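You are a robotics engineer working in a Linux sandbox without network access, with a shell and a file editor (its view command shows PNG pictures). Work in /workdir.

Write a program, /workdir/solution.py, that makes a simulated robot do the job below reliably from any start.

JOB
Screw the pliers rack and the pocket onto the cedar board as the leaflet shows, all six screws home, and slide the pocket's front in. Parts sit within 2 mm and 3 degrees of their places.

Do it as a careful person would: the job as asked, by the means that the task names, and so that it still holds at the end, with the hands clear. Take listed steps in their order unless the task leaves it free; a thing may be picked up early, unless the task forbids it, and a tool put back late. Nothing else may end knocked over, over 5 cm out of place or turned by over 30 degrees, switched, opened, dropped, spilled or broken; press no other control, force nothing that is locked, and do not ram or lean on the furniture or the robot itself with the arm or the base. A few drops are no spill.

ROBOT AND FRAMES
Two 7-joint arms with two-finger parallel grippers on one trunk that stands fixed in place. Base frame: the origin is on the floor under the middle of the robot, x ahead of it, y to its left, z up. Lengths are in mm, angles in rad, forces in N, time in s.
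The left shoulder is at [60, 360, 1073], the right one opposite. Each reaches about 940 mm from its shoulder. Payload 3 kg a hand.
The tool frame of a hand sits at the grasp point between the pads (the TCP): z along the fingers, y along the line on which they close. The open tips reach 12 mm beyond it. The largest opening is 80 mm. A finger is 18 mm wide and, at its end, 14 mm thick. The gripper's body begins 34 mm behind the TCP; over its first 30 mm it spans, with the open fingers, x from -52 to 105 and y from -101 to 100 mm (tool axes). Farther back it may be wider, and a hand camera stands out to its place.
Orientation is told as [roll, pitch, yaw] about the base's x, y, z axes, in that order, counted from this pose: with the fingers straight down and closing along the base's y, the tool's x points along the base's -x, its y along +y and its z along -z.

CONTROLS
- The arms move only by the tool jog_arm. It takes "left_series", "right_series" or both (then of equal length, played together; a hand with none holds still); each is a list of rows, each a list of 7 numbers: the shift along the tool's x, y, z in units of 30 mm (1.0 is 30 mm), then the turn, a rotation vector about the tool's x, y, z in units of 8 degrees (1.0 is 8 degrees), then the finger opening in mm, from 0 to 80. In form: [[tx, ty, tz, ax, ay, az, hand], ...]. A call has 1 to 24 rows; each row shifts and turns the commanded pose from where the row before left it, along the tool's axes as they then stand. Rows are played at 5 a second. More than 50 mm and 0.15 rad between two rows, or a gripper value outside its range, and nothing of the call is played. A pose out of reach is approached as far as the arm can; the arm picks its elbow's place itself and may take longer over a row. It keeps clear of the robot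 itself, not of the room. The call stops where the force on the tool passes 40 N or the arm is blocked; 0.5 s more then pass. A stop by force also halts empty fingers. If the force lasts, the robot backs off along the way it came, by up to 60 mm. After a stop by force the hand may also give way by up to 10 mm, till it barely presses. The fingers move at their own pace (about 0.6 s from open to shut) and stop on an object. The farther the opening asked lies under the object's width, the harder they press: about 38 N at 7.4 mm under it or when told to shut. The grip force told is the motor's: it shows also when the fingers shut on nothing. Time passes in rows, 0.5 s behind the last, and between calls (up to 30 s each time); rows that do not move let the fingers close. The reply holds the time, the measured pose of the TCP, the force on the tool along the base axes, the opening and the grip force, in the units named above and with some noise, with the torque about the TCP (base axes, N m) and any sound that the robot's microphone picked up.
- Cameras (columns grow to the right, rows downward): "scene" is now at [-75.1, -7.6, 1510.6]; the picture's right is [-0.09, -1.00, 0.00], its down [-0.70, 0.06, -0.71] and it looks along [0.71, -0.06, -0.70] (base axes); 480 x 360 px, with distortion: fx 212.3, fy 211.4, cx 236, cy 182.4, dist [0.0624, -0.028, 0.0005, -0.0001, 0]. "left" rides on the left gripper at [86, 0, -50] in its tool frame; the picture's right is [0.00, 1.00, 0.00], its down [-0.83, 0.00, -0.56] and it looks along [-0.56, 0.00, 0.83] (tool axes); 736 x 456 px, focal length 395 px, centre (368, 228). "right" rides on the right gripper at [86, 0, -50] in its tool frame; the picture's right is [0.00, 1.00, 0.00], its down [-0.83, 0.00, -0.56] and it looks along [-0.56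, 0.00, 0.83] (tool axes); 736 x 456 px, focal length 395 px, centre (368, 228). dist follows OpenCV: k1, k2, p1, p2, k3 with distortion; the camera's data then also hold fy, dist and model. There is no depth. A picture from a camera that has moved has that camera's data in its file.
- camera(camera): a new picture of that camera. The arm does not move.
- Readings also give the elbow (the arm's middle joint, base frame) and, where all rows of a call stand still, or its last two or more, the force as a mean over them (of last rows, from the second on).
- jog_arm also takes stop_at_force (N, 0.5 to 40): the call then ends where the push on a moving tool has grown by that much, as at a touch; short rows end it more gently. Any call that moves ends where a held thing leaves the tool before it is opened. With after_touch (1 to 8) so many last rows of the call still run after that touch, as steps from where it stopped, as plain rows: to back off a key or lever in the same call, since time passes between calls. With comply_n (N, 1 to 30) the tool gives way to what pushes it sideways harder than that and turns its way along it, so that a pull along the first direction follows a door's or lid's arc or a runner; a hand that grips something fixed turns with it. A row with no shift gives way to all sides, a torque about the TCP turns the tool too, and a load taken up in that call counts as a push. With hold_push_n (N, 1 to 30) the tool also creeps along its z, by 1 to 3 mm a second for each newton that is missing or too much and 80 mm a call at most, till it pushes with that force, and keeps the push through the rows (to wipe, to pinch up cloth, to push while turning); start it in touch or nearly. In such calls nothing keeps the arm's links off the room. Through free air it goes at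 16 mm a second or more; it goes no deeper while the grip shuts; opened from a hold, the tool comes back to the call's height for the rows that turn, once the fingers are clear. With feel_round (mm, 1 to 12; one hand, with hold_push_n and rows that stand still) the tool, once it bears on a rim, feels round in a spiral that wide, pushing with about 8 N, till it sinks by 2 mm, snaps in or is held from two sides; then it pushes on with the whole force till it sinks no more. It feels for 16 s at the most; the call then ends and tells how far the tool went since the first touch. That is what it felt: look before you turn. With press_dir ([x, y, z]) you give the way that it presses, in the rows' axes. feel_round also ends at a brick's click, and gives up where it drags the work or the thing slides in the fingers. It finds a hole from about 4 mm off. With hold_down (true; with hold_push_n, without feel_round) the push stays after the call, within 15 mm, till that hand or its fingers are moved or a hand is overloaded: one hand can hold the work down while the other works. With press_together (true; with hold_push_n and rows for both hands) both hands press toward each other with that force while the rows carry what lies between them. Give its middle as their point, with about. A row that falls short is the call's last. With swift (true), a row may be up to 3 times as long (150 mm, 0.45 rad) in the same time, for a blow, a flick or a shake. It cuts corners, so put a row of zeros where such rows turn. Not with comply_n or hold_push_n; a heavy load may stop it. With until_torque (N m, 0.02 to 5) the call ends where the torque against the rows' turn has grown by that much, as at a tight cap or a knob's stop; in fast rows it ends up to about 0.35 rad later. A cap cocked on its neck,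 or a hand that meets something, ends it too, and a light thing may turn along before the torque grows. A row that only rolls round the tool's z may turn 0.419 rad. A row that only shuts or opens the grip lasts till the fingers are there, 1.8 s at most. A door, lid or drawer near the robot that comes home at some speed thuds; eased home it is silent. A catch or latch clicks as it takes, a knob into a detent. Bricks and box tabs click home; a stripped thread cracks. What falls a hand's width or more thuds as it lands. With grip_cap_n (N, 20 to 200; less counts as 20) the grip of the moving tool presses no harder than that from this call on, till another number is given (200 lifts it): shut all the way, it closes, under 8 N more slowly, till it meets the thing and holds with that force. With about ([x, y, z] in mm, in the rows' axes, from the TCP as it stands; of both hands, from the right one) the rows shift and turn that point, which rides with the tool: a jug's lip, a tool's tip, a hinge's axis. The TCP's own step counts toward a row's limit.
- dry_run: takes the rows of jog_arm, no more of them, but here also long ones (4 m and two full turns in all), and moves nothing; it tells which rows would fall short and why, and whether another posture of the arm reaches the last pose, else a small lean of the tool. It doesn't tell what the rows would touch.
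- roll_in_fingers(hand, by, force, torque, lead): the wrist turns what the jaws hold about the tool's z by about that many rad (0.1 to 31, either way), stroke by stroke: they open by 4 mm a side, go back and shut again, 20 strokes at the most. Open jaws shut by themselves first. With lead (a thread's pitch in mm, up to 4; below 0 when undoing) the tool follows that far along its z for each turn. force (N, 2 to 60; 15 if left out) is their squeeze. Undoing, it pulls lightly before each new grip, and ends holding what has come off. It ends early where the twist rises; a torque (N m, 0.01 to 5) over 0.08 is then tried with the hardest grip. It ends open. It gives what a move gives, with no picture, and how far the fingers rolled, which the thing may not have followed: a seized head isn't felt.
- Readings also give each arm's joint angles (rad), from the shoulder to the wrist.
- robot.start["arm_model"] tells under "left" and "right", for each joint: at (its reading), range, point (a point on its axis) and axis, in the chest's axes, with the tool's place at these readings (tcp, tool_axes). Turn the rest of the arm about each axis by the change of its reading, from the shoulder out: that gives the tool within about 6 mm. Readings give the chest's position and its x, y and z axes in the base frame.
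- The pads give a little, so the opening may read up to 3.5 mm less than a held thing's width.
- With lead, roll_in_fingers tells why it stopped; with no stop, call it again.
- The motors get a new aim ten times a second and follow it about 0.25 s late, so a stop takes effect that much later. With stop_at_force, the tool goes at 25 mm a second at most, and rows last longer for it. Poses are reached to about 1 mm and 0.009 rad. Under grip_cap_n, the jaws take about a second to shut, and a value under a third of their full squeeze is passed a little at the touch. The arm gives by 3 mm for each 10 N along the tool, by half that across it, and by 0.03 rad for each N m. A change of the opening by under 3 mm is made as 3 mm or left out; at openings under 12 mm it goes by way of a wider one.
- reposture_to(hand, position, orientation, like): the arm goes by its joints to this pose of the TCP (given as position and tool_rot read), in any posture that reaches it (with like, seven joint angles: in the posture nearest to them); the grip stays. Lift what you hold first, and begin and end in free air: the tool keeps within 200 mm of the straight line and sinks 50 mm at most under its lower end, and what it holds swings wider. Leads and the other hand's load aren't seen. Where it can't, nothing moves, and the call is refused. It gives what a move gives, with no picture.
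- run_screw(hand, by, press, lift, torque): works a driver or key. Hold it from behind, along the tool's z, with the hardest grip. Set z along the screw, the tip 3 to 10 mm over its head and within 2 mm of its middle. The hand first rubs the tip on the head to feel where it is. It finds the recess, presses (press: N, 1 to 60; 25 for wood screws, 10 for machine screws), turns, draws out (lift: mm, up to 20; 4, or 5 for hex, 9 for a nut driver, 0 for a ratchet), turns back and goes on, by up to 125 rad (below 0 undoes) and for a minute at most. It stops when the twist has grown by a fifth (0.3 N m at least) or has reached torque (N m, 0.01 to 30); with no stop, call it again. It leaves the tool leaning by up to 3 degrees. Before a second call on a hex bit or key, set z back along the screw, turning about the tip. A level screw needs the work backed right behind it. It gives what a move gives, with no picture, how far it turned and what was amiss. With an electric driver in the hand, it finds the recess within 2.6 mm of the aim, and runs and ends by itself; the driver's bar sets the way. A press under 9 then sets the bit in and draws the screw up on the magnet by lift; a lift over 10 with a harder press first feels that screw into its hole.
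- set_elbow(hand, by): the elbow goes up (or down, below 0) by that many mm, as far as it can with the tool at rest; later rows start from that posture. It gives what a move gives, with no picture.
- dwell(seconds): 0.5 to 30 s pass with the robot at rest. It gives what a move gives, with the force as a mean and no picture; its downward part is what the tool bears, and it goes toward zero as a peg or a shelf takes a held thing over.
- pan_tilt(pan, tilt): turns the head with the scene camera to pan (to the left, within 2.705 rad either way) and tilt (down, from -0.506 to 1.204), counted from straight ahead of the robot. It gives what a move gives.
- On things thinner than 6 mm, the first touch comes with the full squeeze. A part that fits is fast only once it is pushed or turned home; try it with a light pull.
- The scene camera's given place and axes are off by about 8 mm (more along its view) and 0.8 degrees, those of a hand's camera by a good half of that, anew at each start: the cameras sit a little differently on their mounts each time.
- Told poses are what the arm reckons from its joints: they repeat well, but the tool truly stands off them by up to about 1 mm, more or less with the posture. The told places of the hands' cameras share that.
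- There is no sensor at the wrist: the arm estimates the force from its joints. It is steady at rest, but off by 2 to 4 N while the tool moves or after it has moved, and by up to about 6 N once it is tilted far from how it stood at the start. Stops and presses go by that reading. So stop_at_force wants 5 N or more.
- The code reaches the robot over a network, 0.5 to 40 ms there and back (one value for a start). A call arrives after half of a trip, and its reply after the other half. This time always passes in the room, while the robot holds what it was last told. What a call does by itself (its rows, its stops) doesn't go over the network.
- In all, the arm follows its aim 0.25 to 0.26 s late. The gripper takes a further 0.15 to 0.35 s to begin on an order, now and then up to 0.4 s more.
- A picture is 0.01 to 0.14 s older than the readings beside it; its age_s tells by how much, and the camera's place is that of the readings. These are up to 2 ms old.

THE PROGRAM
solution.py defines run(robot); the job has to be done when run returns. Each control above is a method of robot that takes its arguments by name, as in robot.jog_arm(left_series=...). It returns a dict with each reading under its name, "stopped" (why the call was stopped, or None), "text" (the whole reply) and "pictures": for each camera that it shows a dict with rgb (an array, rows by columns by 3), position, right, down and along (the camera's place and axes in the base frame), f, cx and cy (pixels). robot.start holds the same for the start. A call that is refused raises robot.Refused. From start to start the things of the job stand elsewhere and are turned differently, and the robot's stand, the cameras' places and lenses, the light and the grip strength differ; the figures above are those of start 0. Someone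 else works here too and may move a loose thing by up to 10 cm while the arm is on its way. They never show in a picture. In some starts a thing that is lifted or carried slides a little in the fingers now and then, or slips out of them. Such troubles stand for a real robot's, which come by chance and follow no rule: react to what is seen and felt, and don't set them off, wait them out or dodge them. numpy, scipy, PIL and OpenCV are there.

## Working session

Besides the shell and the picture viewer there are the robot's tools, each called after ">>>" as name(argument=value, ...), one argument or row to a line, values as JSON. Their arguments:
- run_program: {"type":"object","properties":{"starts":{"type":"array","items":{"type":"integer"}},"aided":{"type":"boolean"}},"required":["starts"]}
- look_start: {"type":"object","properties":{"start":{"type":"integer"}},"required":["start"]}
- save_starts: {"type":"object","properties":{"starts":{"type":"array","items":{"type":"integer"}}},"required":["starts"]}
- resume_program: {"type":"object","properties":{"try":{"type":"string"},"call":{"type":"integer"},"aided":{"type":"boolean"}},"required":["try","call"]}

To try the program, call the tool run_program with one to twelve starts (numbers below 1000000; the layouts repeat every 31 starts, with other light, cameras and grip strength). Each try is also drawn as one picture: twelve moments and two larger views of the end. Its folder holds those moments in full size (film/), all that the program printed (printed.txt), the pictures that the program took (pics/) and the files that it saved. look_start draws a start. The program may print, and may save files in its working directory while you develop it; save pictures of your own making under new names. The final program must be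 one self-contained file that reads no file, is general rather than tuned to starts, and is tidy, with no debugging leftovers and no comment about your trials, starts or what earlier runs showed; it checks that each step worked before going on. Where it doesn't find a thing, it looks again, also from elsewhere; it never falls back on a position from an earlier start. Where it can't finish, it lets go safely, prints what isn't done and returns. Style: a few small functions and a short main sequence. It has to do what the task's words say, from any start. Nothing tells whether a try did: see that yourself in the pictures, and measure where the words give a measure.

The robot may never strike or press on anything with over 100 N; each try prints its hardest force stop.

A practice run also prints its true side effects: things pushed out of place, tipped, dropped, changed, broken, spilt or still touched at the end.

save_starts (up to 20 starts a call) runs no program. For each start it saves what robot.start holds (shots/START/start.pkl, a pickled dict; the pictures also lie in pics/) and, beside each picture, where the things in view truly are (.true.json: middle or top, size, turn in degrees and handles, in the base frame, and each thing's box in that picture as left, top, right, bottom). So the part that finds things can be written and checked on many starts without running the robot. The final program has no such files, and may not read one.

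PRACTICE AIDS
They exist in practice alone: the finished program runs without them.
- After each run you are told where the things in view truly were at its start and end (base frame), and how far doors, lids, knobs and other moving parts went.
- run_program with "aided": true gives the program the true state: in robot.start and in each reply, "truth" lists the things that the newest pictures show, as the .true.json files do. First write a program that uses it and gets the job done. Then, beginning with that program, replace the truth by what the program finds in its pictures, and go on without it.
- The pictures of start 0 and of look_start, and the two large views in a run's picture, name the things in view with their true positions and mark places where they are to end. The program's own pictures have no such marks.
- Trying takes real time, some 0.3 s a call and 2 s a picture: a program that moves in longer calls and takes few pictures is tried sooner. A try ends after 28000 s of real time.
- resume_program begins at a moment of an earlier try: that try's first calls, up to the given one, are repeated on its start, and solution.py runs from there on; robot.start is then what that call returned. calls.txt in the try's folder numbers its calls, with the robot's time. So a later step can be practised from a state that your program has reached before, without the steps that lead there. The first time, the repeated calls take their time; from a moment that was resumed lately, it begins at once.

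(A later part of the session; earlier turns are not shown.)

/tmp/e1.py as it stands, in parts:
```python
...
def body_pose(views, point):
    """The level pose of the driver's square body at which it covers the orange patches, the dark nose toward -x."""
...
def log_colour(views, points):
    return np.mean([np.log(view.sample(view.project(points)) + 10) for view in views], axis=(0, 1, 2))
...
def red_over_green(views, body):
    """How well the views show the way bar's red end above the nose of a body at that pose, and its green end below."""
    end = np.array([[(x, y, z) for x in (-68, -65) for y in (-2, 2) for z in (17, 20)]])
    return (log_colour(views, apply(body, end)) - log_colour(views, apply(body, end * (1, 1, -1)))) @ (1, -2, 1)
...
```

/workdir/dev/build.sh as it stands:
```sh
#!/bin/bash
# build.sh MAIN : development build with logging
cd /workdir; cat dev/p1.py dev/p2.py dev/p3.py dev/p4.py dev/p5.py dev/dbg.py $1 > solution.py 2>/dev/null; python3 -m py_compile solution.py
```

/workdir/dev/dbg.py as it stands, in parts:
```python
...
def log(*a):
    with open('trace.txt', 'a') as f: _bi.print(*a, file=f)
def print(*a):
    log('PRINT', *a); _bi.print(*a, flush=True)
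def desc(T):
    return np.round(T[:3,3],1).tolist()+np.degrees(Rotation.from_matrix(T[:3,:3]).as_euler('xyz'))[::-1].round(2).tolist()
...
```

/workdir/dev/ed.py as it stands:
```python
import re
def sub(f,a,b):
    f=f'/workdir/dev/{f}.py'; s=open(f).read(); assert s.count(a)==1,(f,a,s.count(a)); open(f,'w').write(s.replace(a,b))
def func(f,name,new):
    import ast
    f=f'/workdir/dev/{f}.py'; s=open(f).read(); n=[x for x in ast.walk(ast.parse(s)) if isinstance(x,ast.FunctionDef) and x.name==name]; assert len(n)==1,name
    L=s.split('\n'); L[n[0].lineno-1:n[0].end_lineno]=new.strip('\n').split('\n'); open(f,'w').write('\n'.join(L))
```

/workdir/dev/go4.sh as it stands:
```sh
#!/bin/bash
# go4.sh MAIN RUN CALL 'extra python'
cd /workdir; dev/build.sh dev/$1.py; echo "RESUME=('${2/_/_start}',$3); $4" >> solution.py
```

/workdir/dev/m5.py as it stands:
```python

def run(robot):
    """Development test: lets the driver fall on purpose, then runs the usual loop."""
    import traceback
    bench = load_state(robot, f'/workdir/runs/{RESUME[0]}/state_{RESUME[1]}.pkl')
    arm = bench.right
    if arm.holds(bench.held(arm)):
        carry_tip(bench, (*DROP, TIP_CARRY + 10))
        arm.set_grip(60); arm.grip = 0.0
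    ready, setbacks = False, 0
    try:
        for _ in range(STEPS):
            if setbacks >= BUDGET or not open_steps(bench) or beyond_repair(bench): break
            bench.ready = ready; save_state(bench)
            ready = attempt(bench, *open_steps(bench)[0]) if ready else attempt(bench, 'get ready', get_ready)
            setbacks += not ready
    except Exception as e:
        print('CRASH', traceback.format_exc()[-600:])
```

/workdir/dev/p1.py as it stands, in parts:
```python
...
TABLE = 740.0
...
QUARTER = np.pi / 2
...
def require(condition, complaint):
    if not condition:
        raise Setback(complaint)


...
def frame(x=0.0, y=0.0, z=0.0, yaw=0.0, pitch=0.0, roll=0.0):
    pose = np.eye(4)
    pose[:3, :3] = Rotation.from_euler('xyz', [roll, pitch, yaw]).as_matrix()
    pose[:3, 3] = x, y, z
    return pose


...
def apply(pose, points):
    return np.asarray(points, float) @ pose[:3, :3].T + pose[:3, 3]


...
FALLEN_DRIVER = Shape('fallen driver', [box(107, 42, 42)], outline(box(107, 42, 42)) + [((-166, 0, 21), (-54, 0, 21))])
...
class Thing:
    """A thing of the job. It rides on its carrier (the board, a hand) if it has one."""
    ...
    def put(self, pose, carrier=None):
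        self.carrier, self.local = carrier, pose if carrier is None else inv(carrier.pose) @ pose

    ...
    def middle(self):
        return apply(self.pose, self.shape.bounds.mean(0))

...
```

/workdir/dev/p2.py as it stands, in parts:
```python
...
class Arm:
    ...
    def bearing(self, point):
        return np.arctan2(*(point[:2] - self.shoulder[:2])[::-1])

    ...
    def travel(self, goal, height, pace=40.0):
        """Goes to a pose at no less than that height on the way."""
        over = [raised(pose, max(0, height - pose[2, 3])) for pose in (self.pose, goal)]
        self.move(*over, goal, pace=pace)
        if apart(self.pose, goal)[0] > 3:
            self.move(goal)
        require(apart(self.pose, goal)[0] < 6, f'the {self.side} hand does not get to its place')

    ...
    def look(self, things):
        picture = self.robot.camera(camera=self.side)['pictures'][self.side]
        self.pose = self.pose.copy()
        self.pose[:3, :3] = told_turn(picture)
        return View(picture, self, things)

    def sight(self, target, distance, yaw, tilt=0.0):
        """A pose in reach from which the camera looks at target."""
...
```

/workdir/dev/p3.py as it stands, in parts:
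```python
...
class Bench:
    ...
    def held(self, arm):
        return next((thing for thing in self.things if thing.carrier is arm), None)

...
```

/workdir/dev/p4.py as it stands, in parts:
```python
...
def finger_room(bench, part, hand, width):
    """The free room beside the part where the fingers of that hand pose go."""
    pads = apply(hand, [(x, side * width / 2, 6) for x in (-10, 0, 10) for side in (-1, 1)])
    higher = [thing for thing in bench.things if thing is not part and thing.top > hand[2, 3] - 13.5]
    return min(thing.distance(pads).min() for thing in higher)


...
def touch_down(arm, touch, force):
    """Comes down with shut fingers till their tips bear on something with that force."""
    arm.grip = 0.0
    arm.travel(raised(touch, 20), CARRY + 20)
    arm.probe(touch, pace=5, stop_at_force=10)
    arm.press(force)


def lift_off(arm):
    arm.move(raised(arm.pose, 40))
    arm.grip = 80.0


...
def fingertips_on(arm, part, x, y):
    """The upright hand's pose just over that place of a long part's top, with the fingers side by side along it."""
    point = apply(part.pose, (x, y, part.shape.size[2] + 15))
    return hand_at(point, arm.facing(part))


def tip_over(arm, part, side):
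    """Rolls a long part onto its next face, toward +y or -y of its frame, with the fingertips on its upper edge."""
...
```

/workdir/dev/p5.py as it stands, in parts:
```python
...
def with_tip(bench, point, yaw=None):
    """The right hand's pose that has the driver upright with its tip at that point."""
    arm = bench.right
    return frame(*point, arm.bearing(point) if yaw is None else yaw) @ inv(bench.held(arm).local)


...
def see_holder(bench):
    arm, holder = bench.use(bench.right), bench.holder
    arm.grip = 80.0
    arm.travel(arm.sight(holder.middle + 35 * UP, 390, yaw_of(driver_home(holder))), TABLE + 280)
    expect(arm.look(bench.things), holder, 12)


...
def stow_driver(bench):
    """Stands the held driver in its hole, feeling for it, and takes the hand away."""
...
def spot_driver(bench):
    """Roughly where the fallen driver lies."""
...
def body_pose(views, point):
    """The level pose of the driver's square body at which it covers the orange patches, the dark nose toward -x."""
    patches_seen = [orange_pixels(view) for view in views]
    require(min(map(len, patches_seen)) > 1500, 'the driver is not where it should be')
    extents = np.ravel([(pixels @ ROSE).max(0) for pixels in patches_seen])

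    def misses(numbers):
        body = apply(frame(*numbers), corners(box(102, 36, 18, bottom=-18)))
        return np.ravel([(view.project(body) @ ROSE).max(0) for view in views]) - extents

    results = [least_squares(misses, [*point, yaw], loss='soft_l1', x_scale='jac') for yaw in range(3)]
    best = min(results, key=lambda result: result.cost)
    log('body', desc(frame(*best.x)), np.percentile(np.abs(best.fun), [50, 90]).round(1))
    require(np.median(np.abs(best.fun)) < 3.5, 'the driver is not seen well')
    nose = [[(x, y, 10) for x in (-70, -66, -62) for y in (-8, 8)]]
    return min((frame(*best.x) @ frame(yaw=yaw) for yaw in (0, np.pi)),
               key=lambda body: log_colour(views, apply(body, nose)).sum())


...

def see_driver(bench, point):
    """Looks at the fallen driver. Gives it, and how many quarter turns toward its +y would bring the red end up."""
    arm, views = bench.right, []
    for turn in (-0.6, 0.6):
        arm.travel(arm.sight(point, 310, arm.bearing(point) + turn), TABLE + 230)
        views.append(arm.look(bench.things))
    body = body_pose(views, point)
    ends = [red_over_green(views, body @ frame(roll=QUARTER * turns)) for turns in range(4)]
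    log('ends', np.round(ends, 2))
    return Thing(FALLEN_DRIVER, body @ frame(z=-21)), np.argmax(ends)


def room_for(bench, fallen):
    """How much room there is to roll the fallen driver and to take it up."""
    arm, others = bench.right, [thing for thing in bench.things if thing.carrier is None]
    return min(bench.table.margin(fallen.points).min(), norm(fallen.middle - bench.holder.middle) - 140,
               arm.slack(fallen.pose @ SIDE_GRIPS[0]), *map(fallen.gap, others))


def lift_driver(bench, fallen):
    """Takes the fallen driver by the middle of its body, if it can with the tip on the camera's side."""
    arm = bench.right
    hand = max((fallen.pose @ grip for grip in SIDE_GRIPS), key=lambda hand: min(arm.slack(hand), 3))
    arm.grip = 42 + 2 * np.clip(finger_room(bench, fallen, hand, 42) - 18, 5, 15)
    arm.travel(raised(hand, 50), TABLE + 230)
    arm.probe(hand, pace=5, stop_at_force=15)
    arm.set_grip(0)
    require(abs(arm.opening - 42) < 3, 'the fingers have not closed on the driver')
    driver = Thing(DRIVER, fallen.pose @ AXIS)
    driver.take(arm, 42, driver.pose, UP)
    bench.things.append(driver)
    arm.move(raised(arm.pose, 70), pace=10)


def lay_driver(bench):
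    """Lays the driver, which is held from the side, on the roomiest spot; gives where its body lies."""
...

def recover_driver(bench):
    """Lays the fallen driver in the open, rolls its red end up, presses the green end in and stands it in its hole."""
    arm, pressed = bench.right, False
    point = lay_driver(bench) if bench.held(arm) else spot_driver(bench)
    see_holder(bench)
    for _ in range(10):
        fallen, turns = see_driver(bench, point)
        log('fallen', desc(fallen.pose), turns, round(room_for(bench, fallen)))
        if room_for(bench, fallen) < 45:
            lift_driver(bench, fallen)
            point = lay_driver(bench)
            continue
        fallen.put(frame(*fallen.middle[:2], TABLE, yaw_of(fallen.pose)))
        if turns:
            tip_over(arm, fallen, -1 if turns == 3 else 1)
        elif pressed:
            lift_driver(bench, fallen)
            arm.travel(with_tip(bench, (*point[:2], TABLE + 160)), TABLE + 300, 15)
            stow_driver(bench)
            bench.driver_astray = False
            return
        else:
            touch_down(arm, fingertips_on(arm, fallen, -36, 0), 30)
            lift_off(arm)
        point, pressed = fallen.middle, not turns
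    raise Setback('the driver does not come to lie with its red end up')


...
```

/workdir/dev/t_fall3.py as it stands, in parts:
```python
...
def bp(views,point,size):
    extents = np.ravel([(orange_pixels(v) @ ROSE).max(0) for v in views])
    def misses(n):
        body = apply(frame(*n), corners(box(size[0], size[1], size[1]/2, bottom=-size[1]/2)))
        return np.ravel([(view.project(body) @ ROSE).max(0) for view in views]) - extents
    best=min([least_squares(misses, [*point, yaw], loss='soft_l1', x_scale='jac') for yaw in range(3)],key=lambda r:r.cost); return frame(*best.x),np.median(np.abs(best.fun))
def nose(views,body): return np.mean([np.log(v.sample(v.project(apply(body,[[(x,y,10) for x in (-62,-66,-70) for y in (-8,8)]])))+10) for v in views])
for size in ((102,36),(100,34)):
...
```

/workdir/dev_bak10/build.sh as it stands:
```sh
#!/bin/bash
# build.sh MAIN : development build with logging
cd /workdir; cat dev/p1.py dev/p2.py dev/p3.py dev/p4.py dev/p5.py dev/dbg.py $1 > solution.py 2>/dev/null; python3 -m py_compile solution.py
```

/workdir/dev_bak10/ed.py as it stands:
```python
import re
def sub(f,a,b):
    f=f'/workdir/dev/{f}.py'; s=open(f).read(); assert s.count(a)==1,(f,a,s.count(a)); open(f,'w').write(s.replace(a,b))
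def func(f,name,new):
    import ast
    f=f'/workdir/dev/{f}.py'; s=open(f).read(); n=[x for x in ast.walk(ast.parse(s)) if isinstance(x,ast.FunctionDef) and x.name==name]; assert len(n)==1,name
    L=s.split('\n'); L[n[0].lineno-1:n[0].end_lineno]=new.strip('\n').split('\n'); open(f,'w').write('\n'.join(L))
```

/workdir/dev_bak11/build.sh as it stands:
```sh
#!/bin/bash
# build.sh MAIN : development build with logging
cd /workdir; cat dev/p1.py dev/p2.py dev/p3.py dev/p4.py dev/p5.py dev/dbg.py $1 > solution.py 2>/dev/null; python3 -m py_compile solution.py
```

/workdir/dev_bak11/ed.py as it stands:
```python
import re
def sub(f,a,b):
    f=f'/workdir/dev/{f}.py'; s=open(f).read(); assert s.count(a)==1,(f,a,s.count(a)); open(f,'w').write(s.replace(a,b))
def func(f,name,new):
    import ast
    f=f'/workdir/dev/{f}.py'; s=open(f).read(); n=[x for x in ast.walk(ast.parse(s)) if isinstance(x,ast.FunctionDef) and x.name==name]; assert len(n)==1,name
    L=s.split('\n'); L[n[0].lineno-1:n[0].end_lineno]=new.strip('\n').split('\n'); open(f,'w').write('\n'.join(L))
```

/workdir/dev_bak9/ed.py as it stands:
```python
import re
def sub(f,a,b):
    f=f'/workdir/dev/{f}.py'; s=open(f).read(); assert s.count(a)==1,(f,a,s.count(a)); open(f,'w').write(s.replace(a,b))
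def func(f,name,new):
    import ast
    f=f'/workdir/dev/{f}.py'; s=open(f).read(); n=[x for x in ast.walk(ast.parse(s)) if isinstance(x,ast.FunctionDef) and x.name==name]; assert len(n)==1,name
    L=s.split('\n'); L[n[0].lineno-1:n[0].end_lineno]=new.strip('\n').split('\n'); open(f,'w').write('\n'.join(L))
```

>>> resume_program(
  try="061_start213",
  call=317,
)

```text
start 213: the program ran to its end; ended at 555 s after 37 calls; force stops 0; side effects: hb tools power on the floor; picture: runs/067_start213/film.png
truly, at the start (base frame, mm): cedar board middle [783.0, -74.0, 749.0], turned -93.0 degrees; walnut spacer middle [720.0, 173.0, 750.0], turned -174.0 degrees; walnut spacer middle [612.0, 279.0, 750.0], turned 154.0 degrees; pliers bar middle [596.0, 17.0, 747.0], turned -81.0 degrees; grooved cherry block middle [857.0, 201.0, 750.0], turned -150.0 degrees; grooved cherry block middle [934.0, 216.0, 750.0], turned 0.0 degrees; pocket front middle [773.0, 366.0, 750.0], turned -90.0 degrees; wood screw middle [593.0, -337.0, 761.0], turned -59.0 degrees; wood screw middle [608.0, -363.0, 761.0], turned -59.0 degrees; wood screw middle [624.0, -389.0, 761.0], turned -59.0 degrees; wood screw middle [619.0, -322.0, 761.0], turned -59.0 degrees; wood screw middle [634.0, -347.0, 761.0], turned -59.0 degrees; wood screw middle [650.0, -373.0, 761.0], turned -59.0 degrees; screw stand middle [621.0, -355.0, 754.0], turned -59.0 degrees; electric cross screwdriver middle [885.0, -368.0, 899.0], turned -105.0 degrees; cross screwdriver middle [865.0, -449.0, 841.0], turned -105.0 degrees
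truly, at the end (base frame, mm): cedar board middle [674.0, 8.0, 749.0], turned -94.0 degrees; walnut spacer middle [675.0, 13.0, 766.0], turned 175.0 degrees; walnut spacer middle [684.0, 153.0, 766.0], turned 175.0 degrees; pliers bar middle [660.0, 85.0, 783.0], turned -94.0 degrees; grooved cherry block middle [857.0, 201.0, 750.0], turned -150.0 degrees; grooved cherry block middle [934.0, 216.0, 750.0], turned 0.0 degrees; pocket front middle [773.0, 366.0, 750.0], turned -90.0 degrees; wood screw middle [704.0, 151.0, 760.0], turned 127.0 degrees; wood screw middle [665.0, 154.0, 774.0], turned 145.0 degrees; wood screw middle [616.0, -390.0, 761.0], turned -56.0 degrees; wood screw middle [695.0, 12.0, 760.0], turned -169.0 degrees; wood screw middle [640.0, -372.0, 761.0], turned -56.0 degrees; screw stand middle [611.0, -356.0, 754.0], turned -56.0 degrees
truly, parts that move: way bar (green end pushed in: it drives in; red: o slides from -5 (shut) to 5 (open) mm: 5 at the start, 5 to 5 on the way, 5 at the end; electric cross screwdriver shaft turns from 0 (shut) to 360 (open) degrees: -12952.6 at the start, -12952.6 to -12952.6 on the way, -12952.6 at the end
Trying to get ready: the driver is not found.
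Trying to get ready: the driver is not found.
```

View /workdir/runs/067_start213/film.png

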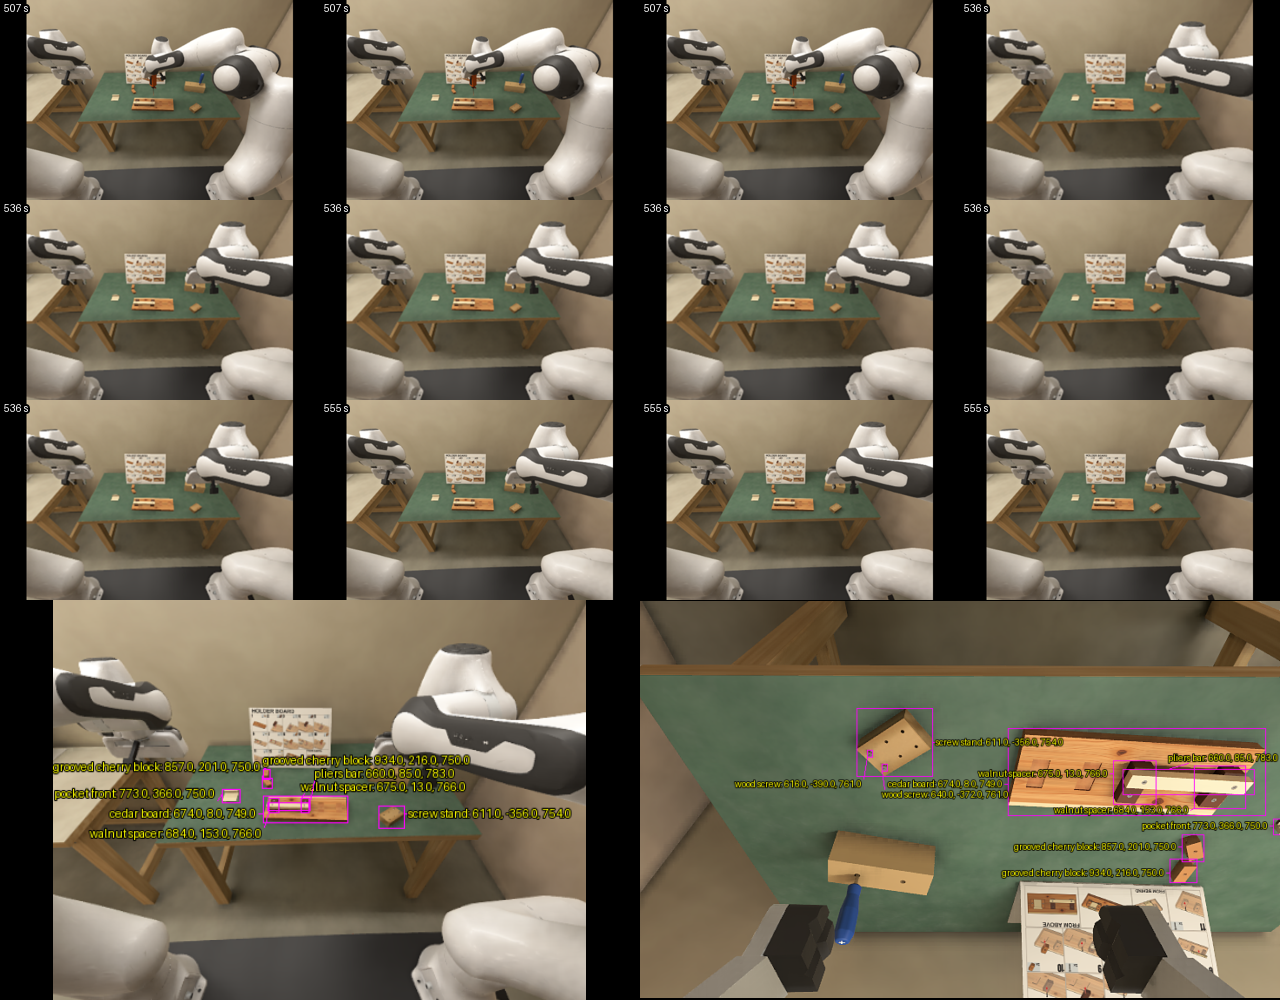

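```bash
cd /workdir; head -12 runs/067_start213/trace.txt | cut -c1-250
```

```text
  #318 jog_arm {'right': 10} t=513.7 | [681.0, -199.5, 1047.6] [-0.001, -0.311, 0.257] F[1.3, 0.8, -4.5] T[-0.09, 0.09, -0.02] o41.9 g42.1 J[0.1, 0.2, 0.1, 2.0, -0.0, 0.6, 0.0] right joints allow a turn about the tool's z of: [2.094, -3.665]
  #319 jog_arm {'right': 3} t=515.2 | [680.5, -199.5, 1047.8] [-0.001, -0.311, 0.257] F[1.2, 1.0, -1.2] T[-0.08, 0.09, -0.03] o59.9 g0.0 J[0.1, 0.2, 0.1, 2.0, -0.0, 0.6, 0.0] right joints allow a turn about the tool's z of: [2.094, -3.665] heard: thu
STATE 319
=== STEP get ready
  #320 jog_arm {'left': 3} t=516.6 | [559.6, 450.1, 1080.3] [0.004, -0.003, 0.002] F[0.5, -1.6, 0.4] T[0.09, -0.04, -0.15] o43.0 g0.1 J[0.1, -0.1, -0.3, 2.2, -0.0, 1.1, -0.1] left joints allow a turn about the tool's z of: [3.491, -2.269] heard: thud
  #321 jog_arm {'left': 2} t=517.5 | [559.6, 450.1, 1080.3] [0.004, -0.003, 0.002] F[0.6, -1.7, 0.5] T[0.11, -0.03, -0.16] o43.0 g0.1 J[0.1, -0.1, -0.3, 2.2, -0.0, 1.1, -0.1] left joints allow a turn about the tool's z of: [3.491, -2.269]
  #322 jog_arm {'right': 3} t=519.0 | [680.5, -199.5, 1047.8] [-0.001, -0.311, 0.257] F[1.1, 0.9, -1.1] T[-0.09, 0.08, -0.04] o70.0 g0.1 J[0.1, 0.2, 0.1, 2.0, -0.0, 0.6, 0.0] right joints allow a turn about the tool's z of: [2.094, -3.665]
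  #323 jog_arm {'right': 4} t=520.4 | [680.5, -199.2, 1080.1] [-0.001, -0.311, 0.257] F[0.7, 1.5, -2.3] T[-0.09, -0.01, -0.12] o70.0 g0.2 J[0.1, 0.1, 0.1, 2.0, -0.0, 0.7, 0.0] right joints allow a turn about the tool's z of: [2.094, -3.665]
  #324 jog_arm {'left': 7, 'right': 7} t=522.3 | [499.6, 219.6, 1099.6] [0.004, -0.005, 0.002] F[0.0, -0.4, 0.7] T[-0.08, -0.1, 0.0] o43.0 g0.1 J[0.3, -0.3, 0.0, 2.3, 0.0, 1.1, 0.3] | [499.3, -220.6, 1099.9] [0.0, -0.005, 0.001] F[0.3, 0.5, -0.5] T[-
  #325 camera {'camera': 'left'} t=None
  #326 camera {'camera': 'right'} t=None
confirm board [674.8, 8.9, 740.0, -93.7] [2.63 0.01 0.97 0.85] 
```

```bash
cd /workdir; sed -i 's/carry_tip(bench, (\*DROP, TIP_CARRY + 10))/carry_tip(bench, (*DROP, TIP_CARRY + 10)); lift_tip(bench, TABLE + LOW)/' dev/m5.py; dev/go4.sh m5 061_213 317 'DROP=(770,-230); LOW=30; STEPS=2; BUDGET=2'; tail -1 solution.py
```

```text
RESUME=('061_start213',317); DROP=(770,-230); LOW=30; STEPS=2; BUDGET=2
```

>>> resume_program(
  try="061_start213",
  call=317,
)

```text
start 213: the program ran to its end; ended at 917 s after 217 calls; force stops 0; side effects: none; picture: runs/068_start213/film.png
truly, at the start (base frame, mm): cedar board middle [783.0, -74.0, 749.0], turned -93.0 degrees; walnut spacer middle [720.0, 173.0, 750.0], turned -174.0 degrees; walnut spacer middle [612.0, 279.0, 750.0], turned 154.0 degrees; pliers bar middle [596.0, 17.0, 747.0], turned -81.0 degrees; grooved cherry block middle [857.0, 201.0, 750.0], turned -150.0 degrees; grooved cherry block middle [934.0, 216.0, 750.0], turned 0.0 degrees; pocket front middle [773.0, 366.0, 750.0], turned -90.0 degrees; wood screw middle [593.0, -337.0, 761.0], turned -59.0 degrees; wood screw middle [608.0, -363.0, 761.0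], turned -59.0 degrees; wood screw middle [624.0, -389.0, 761.0], turned -59.0 degrees; wood screw middle [619.0, -322.0, 761.0], turned -59.0 degrees; wood screw middle [634.0, -347.0, 761.0], turned -59.0 degrees; wood screw middle [650.0, -373.0, 761.0], turned -59.0 degrees; screw stand middle [621.0, -355.0, 754.0], turned -59.0 degrees; electric cross screwdriver middle [885.0, -368.0, 899.0], turned -105.0 degrees; cross screwdriver middle [865.0, -449.0, 841.0], turned -105.0 degrees
truly, at the end (base frame, mm): cedar board middle [674.0, 8.0, 749.0], turned -94.0 degrees; walnut spacer middle [675.0, 13.0, 766.0], turned 175.0 degrees; walnut spacer middle [684.0, 153.0, 766.0], turned 175.0 degrees; pliers bar middle [660.0, 85.0, 783.0], turned -94.0 degrees; grooved cherry block middle [857.0, 201.0, 750.0], turned -150.0 degrees; grooved cherry block middle [934.0, 216.0, 750.0], turned 0.0 degrees; pocket front middle [773.0, 366.0, 750.0], turned -90.0 degrees; wood screw middle [704.0, 151.0, 760.0], turned 127.0 degrees; wood screw middle [665.0, 154.0, 774.0], turned 145.0 degrees; wood screw middle [695.0, 12.0, 760.0], turned -169.0 degrees; electric cross screwdriver middle [742.0, -548.0, 768.0], turned 180.0 degrees; way bar (green end pushed in: it drives in; red: o middle [746.0, -497.0, 764.0], slid to -5.0 (shut -5.0, open 5.0); electric cross screwdriver shaft middle [743.0, -444.0, 768.0], turned to -12952.6 degrees (shut 0.0, open 360.0); screw stand middle [614.0, -365.0, 754.0], turned -49.0 degrees; cross screwdriver middle [865.0, -449.0, 841.0], turned -105.0 degrees; tool block middle [875.0, -409.0, 775.0], turned -105.0 degrees
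truly, parts that move: way bar (green end pushed in: it drives in; red: o slides from -5 (shut) to 5 (open) mm: 5 at the start, -5 to 5 on the way, -5 at the end; electric cross screwdriver shaft turns from 0 (shut) to 360 (open) degrees: -12952.6 at the start, -12952.6 to -12952.6 on the way, -12952.6 at the end
Trying to get ready: the driver does not come to lie with its red end up.
Trying to get ready: the driver does not come to lie with its red end up.
```

```bash
cd /workdir; grep -v "^  #\|^confirm\|settle" runs/068_start213/trace.txt | cut -c1-150 | head -70
```

```text
STATE 320
=== STEP get ready
body [574.4, -273.4, 760.8, 37.92, 0.0, 0.0] [0.5 1.4]
ends [ 0.17 -0.04 -0.17  0.04]
fallen [574.4, -273.4, 739.8, 37.92, 0.0, 0.0] 0 -77
lay [720.0, -560.0, 740.0, -90.0, 0.0, 0.0] 59.069676383266476
body [718.2, -559.8, 760.8, 89.9, 0.0, 0.0] [0.5 1.3]
ends [-1.32 -0.52  1.32  0.52]
fallen [718.2, -559.8, 739.8, 89.9, 0.0, 0.0] 2 -36
lay [720.0, -560.0, 740.0, -90.0, 0.0, 0.0] 59.069676383266476
body [718.5, -560.1, 761.3, 89.21, 0.0, 0.0] [0.5 1.5]
ends [-1.51  0.07  1.51 -0.07]
fallen [718.5, -560.1, 740.3, -90.79, 0.0, 0.0] 2 60
body [737.0, -559.6, 767.2, 87.59, 0.0, 0.0] [2.3 5.5]
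ends [-0.11  1.17  0.11 -1.17]
fallen [737.0, -559.6, 746.2, -92.41, 0.0, 0.0] 1 58
body [757.9, -560.7, 761.5, 88.27, 0.0, 0.0] [0.6 1.7]
ends [-0.04  1.98  0.04 -1.98]
fallen [757.9, -560.7, 740.5, -91.73, 0.0, 0.0] 1 39
lay [720.0, -560.0, 740.0, -90.0, 0.0, 0.0] 59.069676383266476
body [719.9, -560.0, 761.4, 90.04, 0.0, 0.0] [0.5 1.5]
ends [-0.18  1.86  0.18 -1.86]
fallen [719.9, -560.0, 740.4, -89.96, 0.0, 0.0] 1 59
body [738.6, -559.5, 766.4, 88.46, 0.0, 0.0] [2.8 5.4]
ends [-0.05  0.02  0.05 -0.02]
fallen [738.6, -559.5, 745.4, -91.54, 0.0, 0.0] 2 57
body [743.0, -558.8, 766.5, 87.68, 0.0, 0.0] [2.6 6.5]
ends [-0.05 -0.03  0.05  0.03]
fallen [743.0, -558.8, 745.5, -92.32, 0.0, 0.0] 2 52
body [743.3, -558.8, 766.3, 87.8, 0.0, 0.0] [2.9 5.8]
ends [-0.05 -0.03  0.05  0.03]
fallen [743.3, -558.8, 745.3, -92.2, 0.0, 0.0] 2 52
body [743.2, -559.0, 766.1, 87.81, 0.0, 0.0] [2.5 5.9]
ends [-0.05 -0.04  0.05  0.04]
fallen [743.2, -559.0, 745.1, -92.19, 0.0, 0.0] 2 52
PRINT Trying to get ready: the driver does not come to lie with its red end up.
STATE 433
=== STEP get ready
body [743.0, -559.2, 766.7, 87.15, 0.0, 0.0] [2.3 5.9]
ends [-0.08 -0.04  0.08  0.04]
fallen [743.0, -559.2, 745.7, -92.85, 0.0, 0.0] 2 51
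body [743.1, -558.9, 766.8, 87.61, 0.0, 0.0] [2.7 6.3]
ends [-0.05 -0.03  0.05  0.03]
fallen [743.1, -558.9, 745.8, -92.39, 0.0, 0.0] 2 52
body [743.7, -559.0, 766.3, 87.57, 0.0, 0.0] [2.8 6. ]
ends [-0.05 -0.03  0.05  0.03]
fallen [743.7, -559.0, 745.3, -92.43, 0.0, 0.0] 2 51
body [743.4, -558.9, 766.5, 87.57, 0.0, 0.0] [2.7 6. ]
ends [-0.05 -0.04  0.05  0.04]
fallen [743.4, -558.9, 745.5, -92.43, 0.0, 0.0] 2 51
body [743.5, -559.0, 766.4, 87.54, 0.0, 0.0] [2.6 6. ]
ends [-0.04 -0.04  0.04  0.04]
fallen [743.5, -559.0, 745.4, -92.46, 0.0, 0.0] 2 51
body [743.6, -558.9, 766.5, 87.67, 0.0, 0.0] [2.8 5.9]
ends [-0.05 -0.05  0.05  0.05]
fallen [743.6, -558.9, 745.5, -92.33, 0.0, 0.0] 3 51
body [739.6, -559.5, 766.1, 87.01, 0.0, 0.0] [2.8 5.9]
ends [-0.08 -0.05  0.08  0.05]
fallen [739.6, -559.5, 745.1, -92.99, 0.0, 0.0] 2 55
body [743.5, -558.9, 766.4, 87.34, 0.0, 0.0] [2.3 6. ]
ends [-0.05 -0.06  0.05  0.06]
fallen [743.5, -558.9, 745.4, -92.66, 0.0, 0.0] 3 51
body [739.4, -559.5, 766.5, 86.31, 0.0, 0.0] [2.9 6.1]
ends [-0.11 -0.03  0.11  0.03]
fallen [739.4, -559.5, 745.5, -93.69, 0.0, 0.0] 2 54
body [743.9, -559.1, 766.5, 87.18, 0.0, 0.0] [2.6 6. ]
ends [-0.05 -0.05  0.05  0.05]
fallen [743.9, -559.1, 745.5, -92.82, 0.0, 0.0] 3 51
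PRINT Trying to get ready: the driver does not come to lie with its red end up.
```

View /workdir/runs/068_start213/film.png

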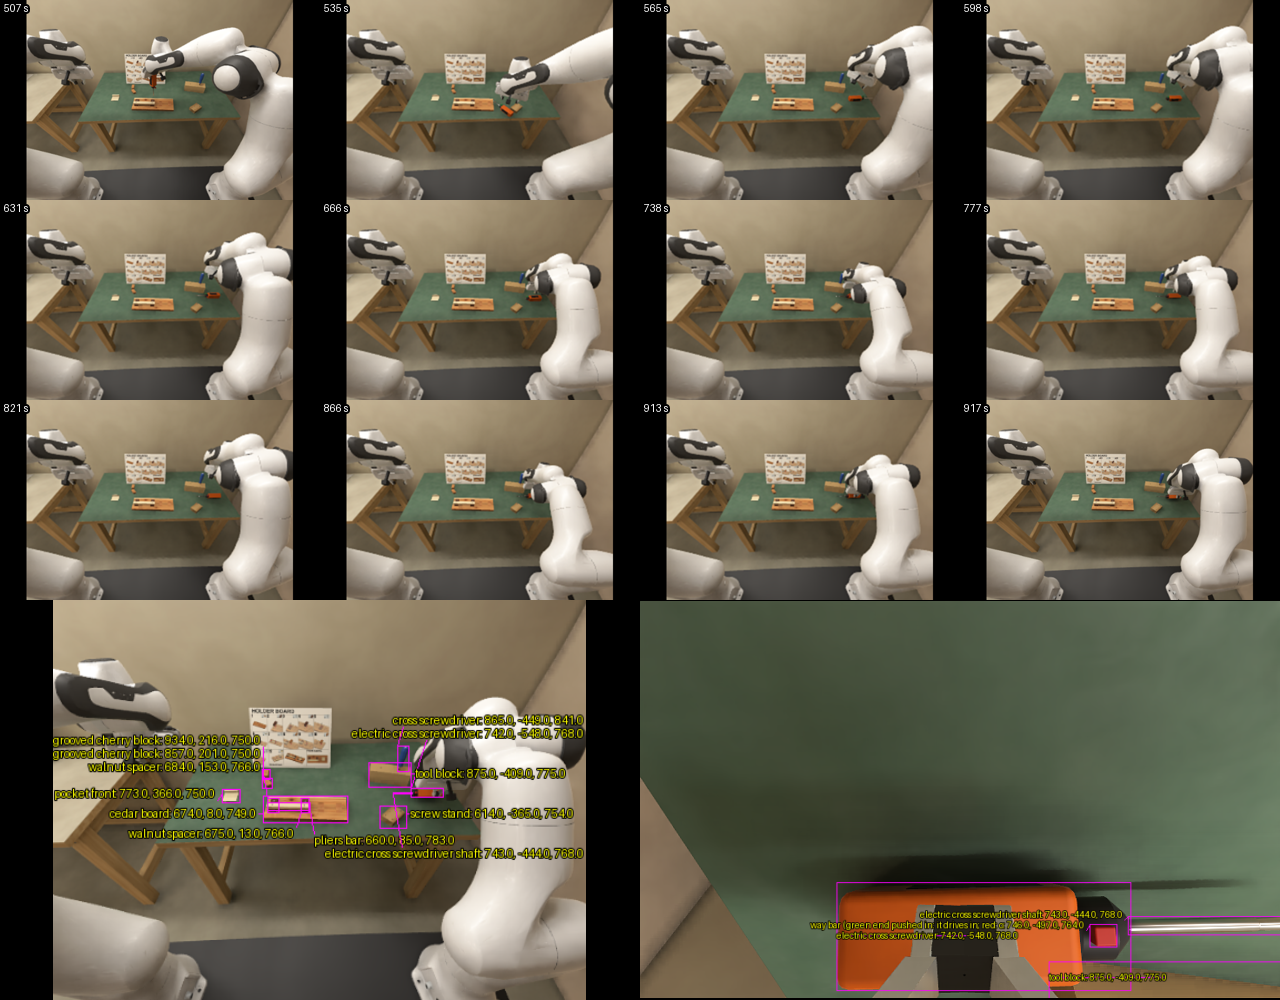

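```bash
cd /workdir; grep -n "camera\|^body\|^lay" runs/068_start213/trace.txt | cut -c1-50 | sed -n '1,40p' | tr '\n' ';' | sed 's/camera {.camera.: //g; s/t=None//g'; cat dev/lk.py | head -30; ls runs/068_start213/pics | head -30 | tr '\n' ' '
```

```text
11:  #326 'left'} ;12:  #327 'right'} ;20:  #330 'right'} ;22:  #332 'right'} ;25:  #334 'right'} ;27:  #336 'right'} ;28:body [574.4, -273.4, 760.8, 37.92, 0.0, 0.0] [0;35:lay [720.0, -560.0, 740.0, -90.0, 0.0, 0.0] 59.;42:  #347 'right'} ;44:  #349 'right'} ;45:body [718.2, -559.8, 760.8, 89.9, 0.0, 0.0] [0.;52:lay [720.0, -560.0, 740.0, -90.0, 0.0, 0.0] 59.;59:  #360 'right'} ;61:  #362 'right'} ;62:body [718.5, -560.1, 761.3, 89.21, 0.0, 0.0] [0;71:  #369 'right'} ;73:  #371 'right'} ;74:body [737.0, -559.6, 767.2, 87.59, 0.0, 0.0] [2;83:  #378 'right'} ;85:  #380 'right'} ;86:body [757.9, -560.7, 761.5, 88.27, 0.0, 0.0] [0;93:lay [720.0, -560.0, 740.0, -90.0, 0.0, 0.0] 59.;99:  #390 'right'} ;101:  #392 'right'} ;102:body [719.9, -560.0, 761.4, 90.04, 0.0, 0.0] [;111:  #399 'right'} ;113:  #401 'right'} ;114:body [738.6, -559.5, 766.4, 88.46, 0.0, 0.0] [;123:  #408 'right'} ;125:  #410 'right'} ;126:body [743.0, -558.8, 766.5, 87.68, 0.0, 0.0] [;135:  #417 'right'} ;137:  #419 'right'} ;138:body [743.3, -558.8, 766.3, 87.8, 0.0, 0.0] [2;147:  #426 'right'} ;149:  #428 'right'} ;150:body [743.2, -559.0, 766.1, 87.81, 0.0, 0.0] [;165:  #438 'left'} ;166:  #439 'right'} ;174:  #442 'right'} ;from t_drv import *
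import re
def cams(run):
    """all camera calls: (file, side, call no, following log lines, opening)"""
    R=f'/workdir/runs/{run}/'; L=open(R+'trace.txt').read().split('\n')
    fs=sorted((f for f in glob.glob(R+'pics/*.png') if '/000_' not in f),key=lambda f:int(f.split('/')[-1].split('_')[0])); out=[]; op={'left':80,'right':80}; k=0
    for i,l in enumerate(L):
        m=re.match(r"  #(\d+) camera \{'camera': '(\w+)'",l)
        if m:
            fol=list(itertools.takewhile(lambda x:not x.startswith('  #'),L[i+1:i+30])); out.append((fs[k],m[2],int(m[1]),fol,op[m[2]])); k+=1
        elif l.startswith('  #'):
            sides=re.findall(r"'(left|right)':",l); os_=re.findall(r' o([\d.]+) g',l)
            for s,o in zip(sides,os_): op[s]=float(o)
    return out
_at={}
def tool_at(run,n,side):
    if run not in _at:
        last={}; at={}
        for l in open(f'/workdir/runs/{run}/trace.txt').read().split('\n'):
            m=re.match(r"  #(\d+) (\w+) (\{.*?\})",l)
            if not m: continue
            sides=re.findall(r"'(left|right)'",m[3]); ps=re.findall(r'\| (\[.*?\]) (\[.*?\])',l)
            for s,(p,r) in zip(sides,ps): r=eval(r); last[s]=frame(*eval(p),r[2],r[1],r[0])@DOWN
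            at[int(m[1])]=dict(last)
        _at[run]=at
    return _at[run][n][side]
def view_of(b,run,c):
    f,s,n,fol,o=c; a=getattr(b,s); p=loadpic(f); a.pose=tool_at(run,n,s).copy(); a.pose[:3,:3]=told_tool(p)[:3,:3]; a.opening=o; return View(p,a,b.things)
def state(run,n,after=False):
    R=f'/workdir/runs/{run}/'; sts=sorted(int(re.search(r'state_(\d+)',f)[1]) for f in glob.glob(R+'state_*.pkl'))
371_left.json 371_left.png 372_right.json 372_right.png 375_right.json 375_right.png 377_right.json 377_right.png 380_right.json 380_right.png 382_right.json 382_right.png 394_right.json 394_right.png 396_right.json 396_right.png 408_right.json 408_right.png 410_right.json 410_right.png 417_right.json 417_right.png 419_right.json 419_right.png 427_right.json 427_right.png 429_right.json 429_right.png 439_right.json 439_right.png 
```

```bash
cd /workdir; python3 - <<'EOF'
import cv2,numpy as np
fs=[380,382,408,410,417,419,427,429]
import glob
al=sorted(glob.glob('runs/068_start213/pics/*_right.png'))
fs=[f for f in al if int(f.split('/')[-1][:3])>=380][:14]
ims=[cv2.resize(cv2.imread(f)[120:340,208:528],None,fx=1.0,fy=1.0) for f in fs[:2]+fs[4:]]
ims=np.vstack([np.hstack(ims[i:i+4]) for i in range(0,12,4)]); cv2.imwrite('pics/m.png',ims); print([f[-13:-10] for f in fs])
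EOF
sed -n '65,70p;105,110p' runs/068_start213/trace.txt | cut -c1-200
```

```text
['380', '382', '394', '396', '408', '410', '417', '419', '427', '429', '439', '441', '449', '451']
  #363 jog_arm {'right': 7} t=603.5 | [741.1, -559.6, 817.5] [0.002, -0.004, -0.01] F[0.5, -0.2, -1.2] T[0.06, -0.01, -0.03] o0.0 g32.3 J[-0.0, 0.8, -0.3, 1.5, 0.3, 0.8, -0.4] right joints allow a tur
  #364 jog_arm {'right': 6, 'stop_at_force': 10} t=605.2 | [740.4, -561.0, 797.3] [0.002, 0.004, -0.019] F[0.8, 0.7, -0.6] T[0.06, 0.05, 0.09] o0.0 g32.8 J[-0.1, 0.9, -0.3, 1.5, 0.3, 0.8, -0.4] right 
  #365 jog_arm {'right': 3, 'hold_push_n': 6, 'press_dir': [-0.0, -0.0, 1.0]} t=606.3 | [741.2, -560.7, 793.4] [0.0, 0.002, -0.019] F[-1.6, 1.7, 7.9] T[-0.03, 0.09, 0.08] o0.0 g32.7 J[-0.1, 0.9, -0.3,
  #366 jog_arm {'right': 15} t=609.9 | [780.3, -562.1, 774.6] [0.002, 0.004, -0.019] F[0.7, 0.6, -0.9] T[-0.21, 0.03, 0.05] o0.0 g32.3 J[-0.1, 1.1, -0.3, 1.2, 0.3, 0.9, -0.4] right joints allow a turn
  #367 jog_arm {'right': 3} t=611.0 | [780.3, -562.2, 815.0] [0.0, 0.004, -0.019] F[0.5, 0.6, -2.1] T[-0.06, -0.1, 0.04] o0.0 g33.1 J[-0.1, 1.0, -0.3, 1.3, 0.3, 0.9, -0.4] right joints allow a turn ab
  #368 jog_arm {'right': 13} t=614.1 | [704.8, -492.2, 963.5] [0.003, -0.005, -0.876] F[1.0, 1.2, -0.2] T[-0.05, 0.04, 0.18] o79.7 g0.1 J[0.2, 0.5, -0.5, 1.7, 0.3, 1.0, 0.5] right joints allow a turn 
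  #393 jog_arm {'right': 7} t=665.7 | [741.5, -559.8, 817.1] [0.0, 0.0, 0.002] F[0.8, 1.8, -0.3] T[-0.15, -0.09, 0.14] o0.0 g32.1 J[0.0, 0.9, -0.4, 1.5, 0.4, 0.8, -0.5] right joints allow a turn about
  #394 jog_arm {'right': 6, 'stop_at_force': 10} t=667.4 | [742.0, -560.1, 796.5] [0.0, 0.0, 0.002] F[0.7, 0.8, -0.8] T[-0.16, -0.09, 0.13] o0.0 g32.5 J[0.0, 0.9, -0.4, 1.5, 0.4, 0.8, -0.5] right join
  #395 jog_arm {'right': 3, 'hold_push_n': 6, 'press_dir': [-0.0, -0.0, 1.0]} t=668.5 | [742.5, -560.0, 793.5] [0.0, -0.002, 0.003] F[-1.8, 1.6, 6.8] T[-0.06, -0.01, 0.18] o0.0 g32.6 J[-0.0, 0.9, -0.4
  #396 jog_arm {'right': 15} t=672.1 | [782.0, -559.9, 775.1] [0.0, 0.0, 0.002] F[-0.9, 0.5, -0.4] T[0.0, -0.24, -0.03] o0.0 g32.4 J[-0.0, 1.1, -0.3, 1.2, 0.4, 0.9, -0.4] right joints allow a turn abo
  #397 jog_arm {'right': 3} t=673.2 | [782.1, -560.1, 815.7] [0.0, 0.0, 0.003] F[0.3, 1.3, -0.8] T[-0.24, 0.0, 0.01] o0.0 g32.2 J[-0.0, 1.0, -0.3, 1.3, 0.4, 1.0, -0.4] right joints allow a turn about 
  #398 jog_arm {'right': 13} t=676.3 | [707.6, -491.9, 963.5] [-0.002, -0.002, -0.883] F[0.7, 1.5, 1.1] T[-0.02, 0.07, 0.02] o79.6 g0.1 J[0.3, 0.5, -0.6, 1.7, 0.3, 1.0, 0.5] right joints allow a turn 
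```

View /workdir/pics/m.png

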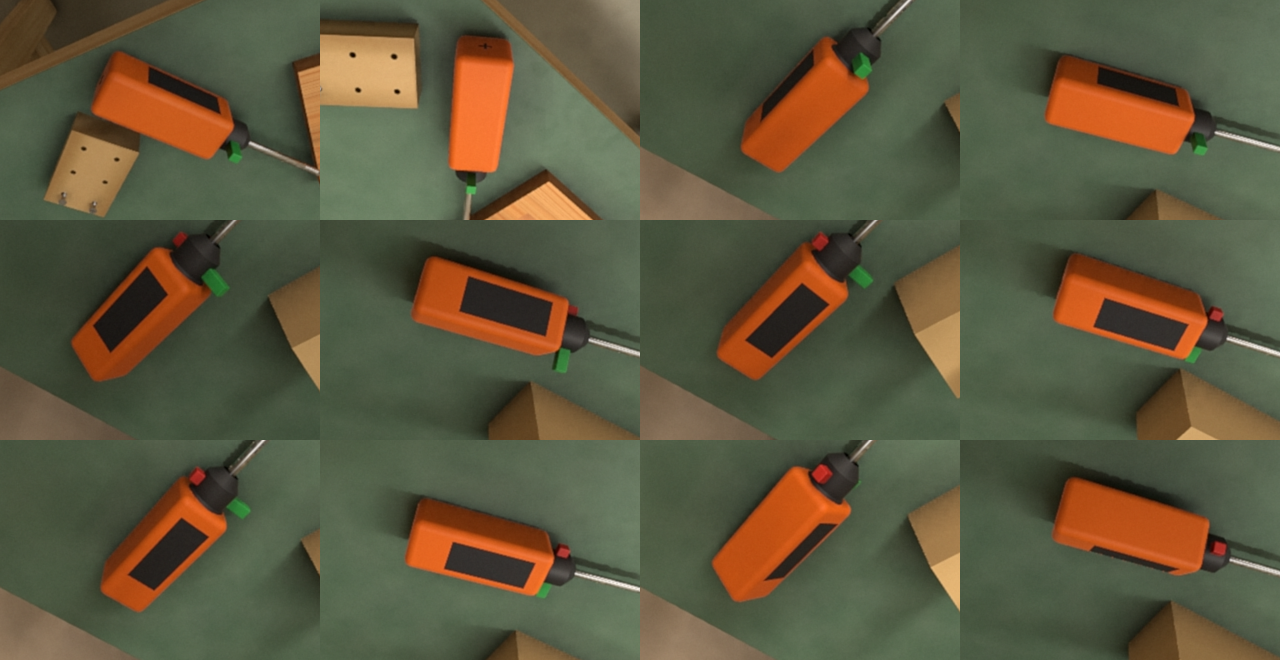

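```bash
cd /workdir/dev; cat > /tmp/e2.py <<'EOF'
import sys; sys.path.insert(0,'/workdir/dev')
from ed import *
sub('p5','''    nose = [[(x, y, 10) for x in (-70, -66, -62) for y in (-8, 8)]]
    return min((frame(*best.x) @ frame(yaw=yaw) for yaw in (0, np.pi)),
               key=lambda body: log_colour(views, apply(body, nose)).sum())
''','''    return frame(*best.x)
''')
sub('p5','''at which it covers the orange patches, the dark nose toward -x."""''','''at which it covers the orange patches of the views."""''')
func('p5','see_driver','''
def see_driver(bench, point):
    """Looks at the fallen driver. Gives it, and how many quarter turns toward its +y would bring the red end up."""
    arm, views, options = bench.right, [], []
    for turn in (-0.6, 0.6):
        arm.travel(arm.sight(point, 310, arm.bearing(point) + turn), TABLE + 230)
        views.append(arm.look(bench.things))
    for body in body_pose(views, point) @ [frame(), frame(yaw=np.pi)]:
        nose = log_colour(views, apply(body, [[(x, y, 10) for x in (-70, -66, -62) for y in (-8, 8)]])).mean()
        ends = [red_over_green(views, body @ frame(roll=QUARTER * turns)) for turns in range(4)]
        log('ends', np.round(ends, 2), round(nose, 2))
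        options.append((max(ends) - nose, Thing(FALLEN_DRIVER, body @ frame(z=-21)), np.argmax(ends)))
    return max(options, key=lambda option: option[0])[1:]
''')
func('p5','recover_driver','''
def roll_driver(bench, fallen, side):
    """Turns the driver by a quarter. The fingertips may leave it on its blunt edge; a slanted grip does the rest."""
    tip_over(bench.right, fallen, side)
    fallen.put(fallen.pose @ frame(0, -12 * side, 23, roll=0.3 * side) @ frame(z=-21))


def recover_driver(bench):
    """Lays the fallen driver in the open, rolls its red end up, presses the green end in and stands it in its hole."""
    arm = bench.right
    point = lay_driver(bench) if bench.held(arm) else spot_driver(bench)
    see_holder(bench)
    fallen, turns = see_driver(bench, point)
    for count in range(7):
        log('fallen', desc(fallen.pose), turns, round(room_for(bench, fallen)))
        if count and not turns:
            break
        if count:
            roll_driver(bench, fallen, -1 if turns == 3 else 1)
        lift_driver(bench, fallen)
        fallen, turns = see_driver(bench, lay_driver(bench))
    require(not turns, 'the driver does not come to lie with its red end up')
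    touch_down(arm, fingertips_on(arm, fallen, -36, 0), 30)
    lift_off(arm)
    lift_driver(bench, see_driver(bench, fallen.middle)[0])
    arm.travel(with_tip(bench, (*fallen.middle[:2], TABLE + 160)), TABLE + 300, 15)
    stow_driver(bench)
    bench.driver_astray = False
''')
sub('p5','arm.grip = 42 + 2 * np.clip(finger_room(bench, fallen, hand, 42) - 18, 5, 15)','arm.grip = 42 + 2 * np.clip(finger_room(bench, fallen, hand, 42) - 18, 5, 19)')
EOF
python3 /tmp/e2.py; cd ..; dev/go4.sh m5 061_213 317 'DROP=(770,-230); LOW=30; STEPS=3; BUDGET=1'; sed -i 's/ready, setbacks = False, 0/ready, setbacks = False, 0/' dev/m5.py
```

```text
(no output)
```

>>> resume_program(
  try="061_start213",
  call=317,
)

```text
start 213: the program ran to its end; ended at 631 s after 57 calls; force stops 0; side effects: hb tools power is still touched; picture: runs/069_start213/film.png
truly, at the start (base frame, mm): cedar board middle [783.0, -74.0, 749.0], turned -93.0 degrees; walnut spacer middle [720.0, 173.0, 750.0], turned -174.0 degrees; walnut spacer middle [612.0, 279.0, 750.0], turned 154.0 degrees; pliers bar middle [596.0, 17.0, 747.0], turned -81.0 degrees; grooved cherry block middle [857.0, 201.0, 750.0], turned -150.0 degrees; grooved cherry block middle [934.0, 216.0, 750.0], turned 0.0 degrees; pocket front middle [773.0, 366.0, 750.0], turned -90.0 degrees; wood screw middle [593.0, -337.0, 761.0], turned -59.0 degrees; wood screw middle [608.0, -363.0, 761.0], turned -59.0 degrees; wood screw middle [624.0, -389.0, 761.0], turned -59.0 degrees; wood screw middle [619.0, -322.0, 761.0], turned -59.0 degrees; wood screw middle [634.0, -347.0, 761.0], turned -59.0 degrees; wood screw middle [650.0, -373.0, 761.0], turned -59.0 degrees; screw stand middle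 [621.0, -355.0, 754.0], turned -59.0 degrees; electric cross screwdriver middle [885.0, -368.0, 899.0], turned -105.0 degrees; cross screwdriver middle [865.0, -449.0, 841.0], turned -105.0 degrees
truly, at the end (base frame, mm): cedar board middle [674.0, 8.0, 749.0], turned -94.0 degrees; walnut spacer middle [675.0, 13.0, 766.0], turned 175.0 degrees; walnut spacer middle [684.0, 153.0, 766.0], turned 175.0 degrees; pliers bar middle [660.0, 85.0, 783.0], turned -94.0 degrees; grooved cherry block middle [857.0, 201.0, 750.0], turned -150.0 degrees; grooved cherry block middle [934.0, 216.0, 750.0], turned 0.0 degrees; pocket front middle [773.0, 366.0, 750.0], turned -90.0 degrees; wood screw middle [665.0, 154.0, 774.0], turned 145.0 degrees; wood screw middle [655.0, 15.0, 774.0], turned -97.0 degrees; electric cross screwdriver middle [661.0, -236.0, 762.0], turned -89.0 degrees; way bar (green end pushed in: it drives in; red: o middle [712.0, -230.0, 762.0], slid to -5.0 (shut -5.0, open 5.0); electric cross screwdriver shaft middle [765.0, -234.0, 762.0], turned to -12952.6 degrees (shut 0.0, open 360.0); screw stand middle [617.0, -429.0, 754.0], turned -67.0 degrees; tool block middle [875.0, -409.0, 775.0], turned -105.0 degrees; cross screwdriver middle [865.0, -449.0, 841.0], turned -105.0 degrees
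truly, parts that move: way bar (green end pushed in: it drives in; red: o slides from -5 (shut) to 5 (open) mm: 5 at the start, -5 to 5 on the way, -5 at the end; electric cross screwdriver shaft turns from 0 (shut) to 360 (open) degrees: -12952.6 at the start, -12952.6 to -12952.6 on the way, -12952.6 at the end
Trying to get ready: the fingers have not closed on the driver.
```

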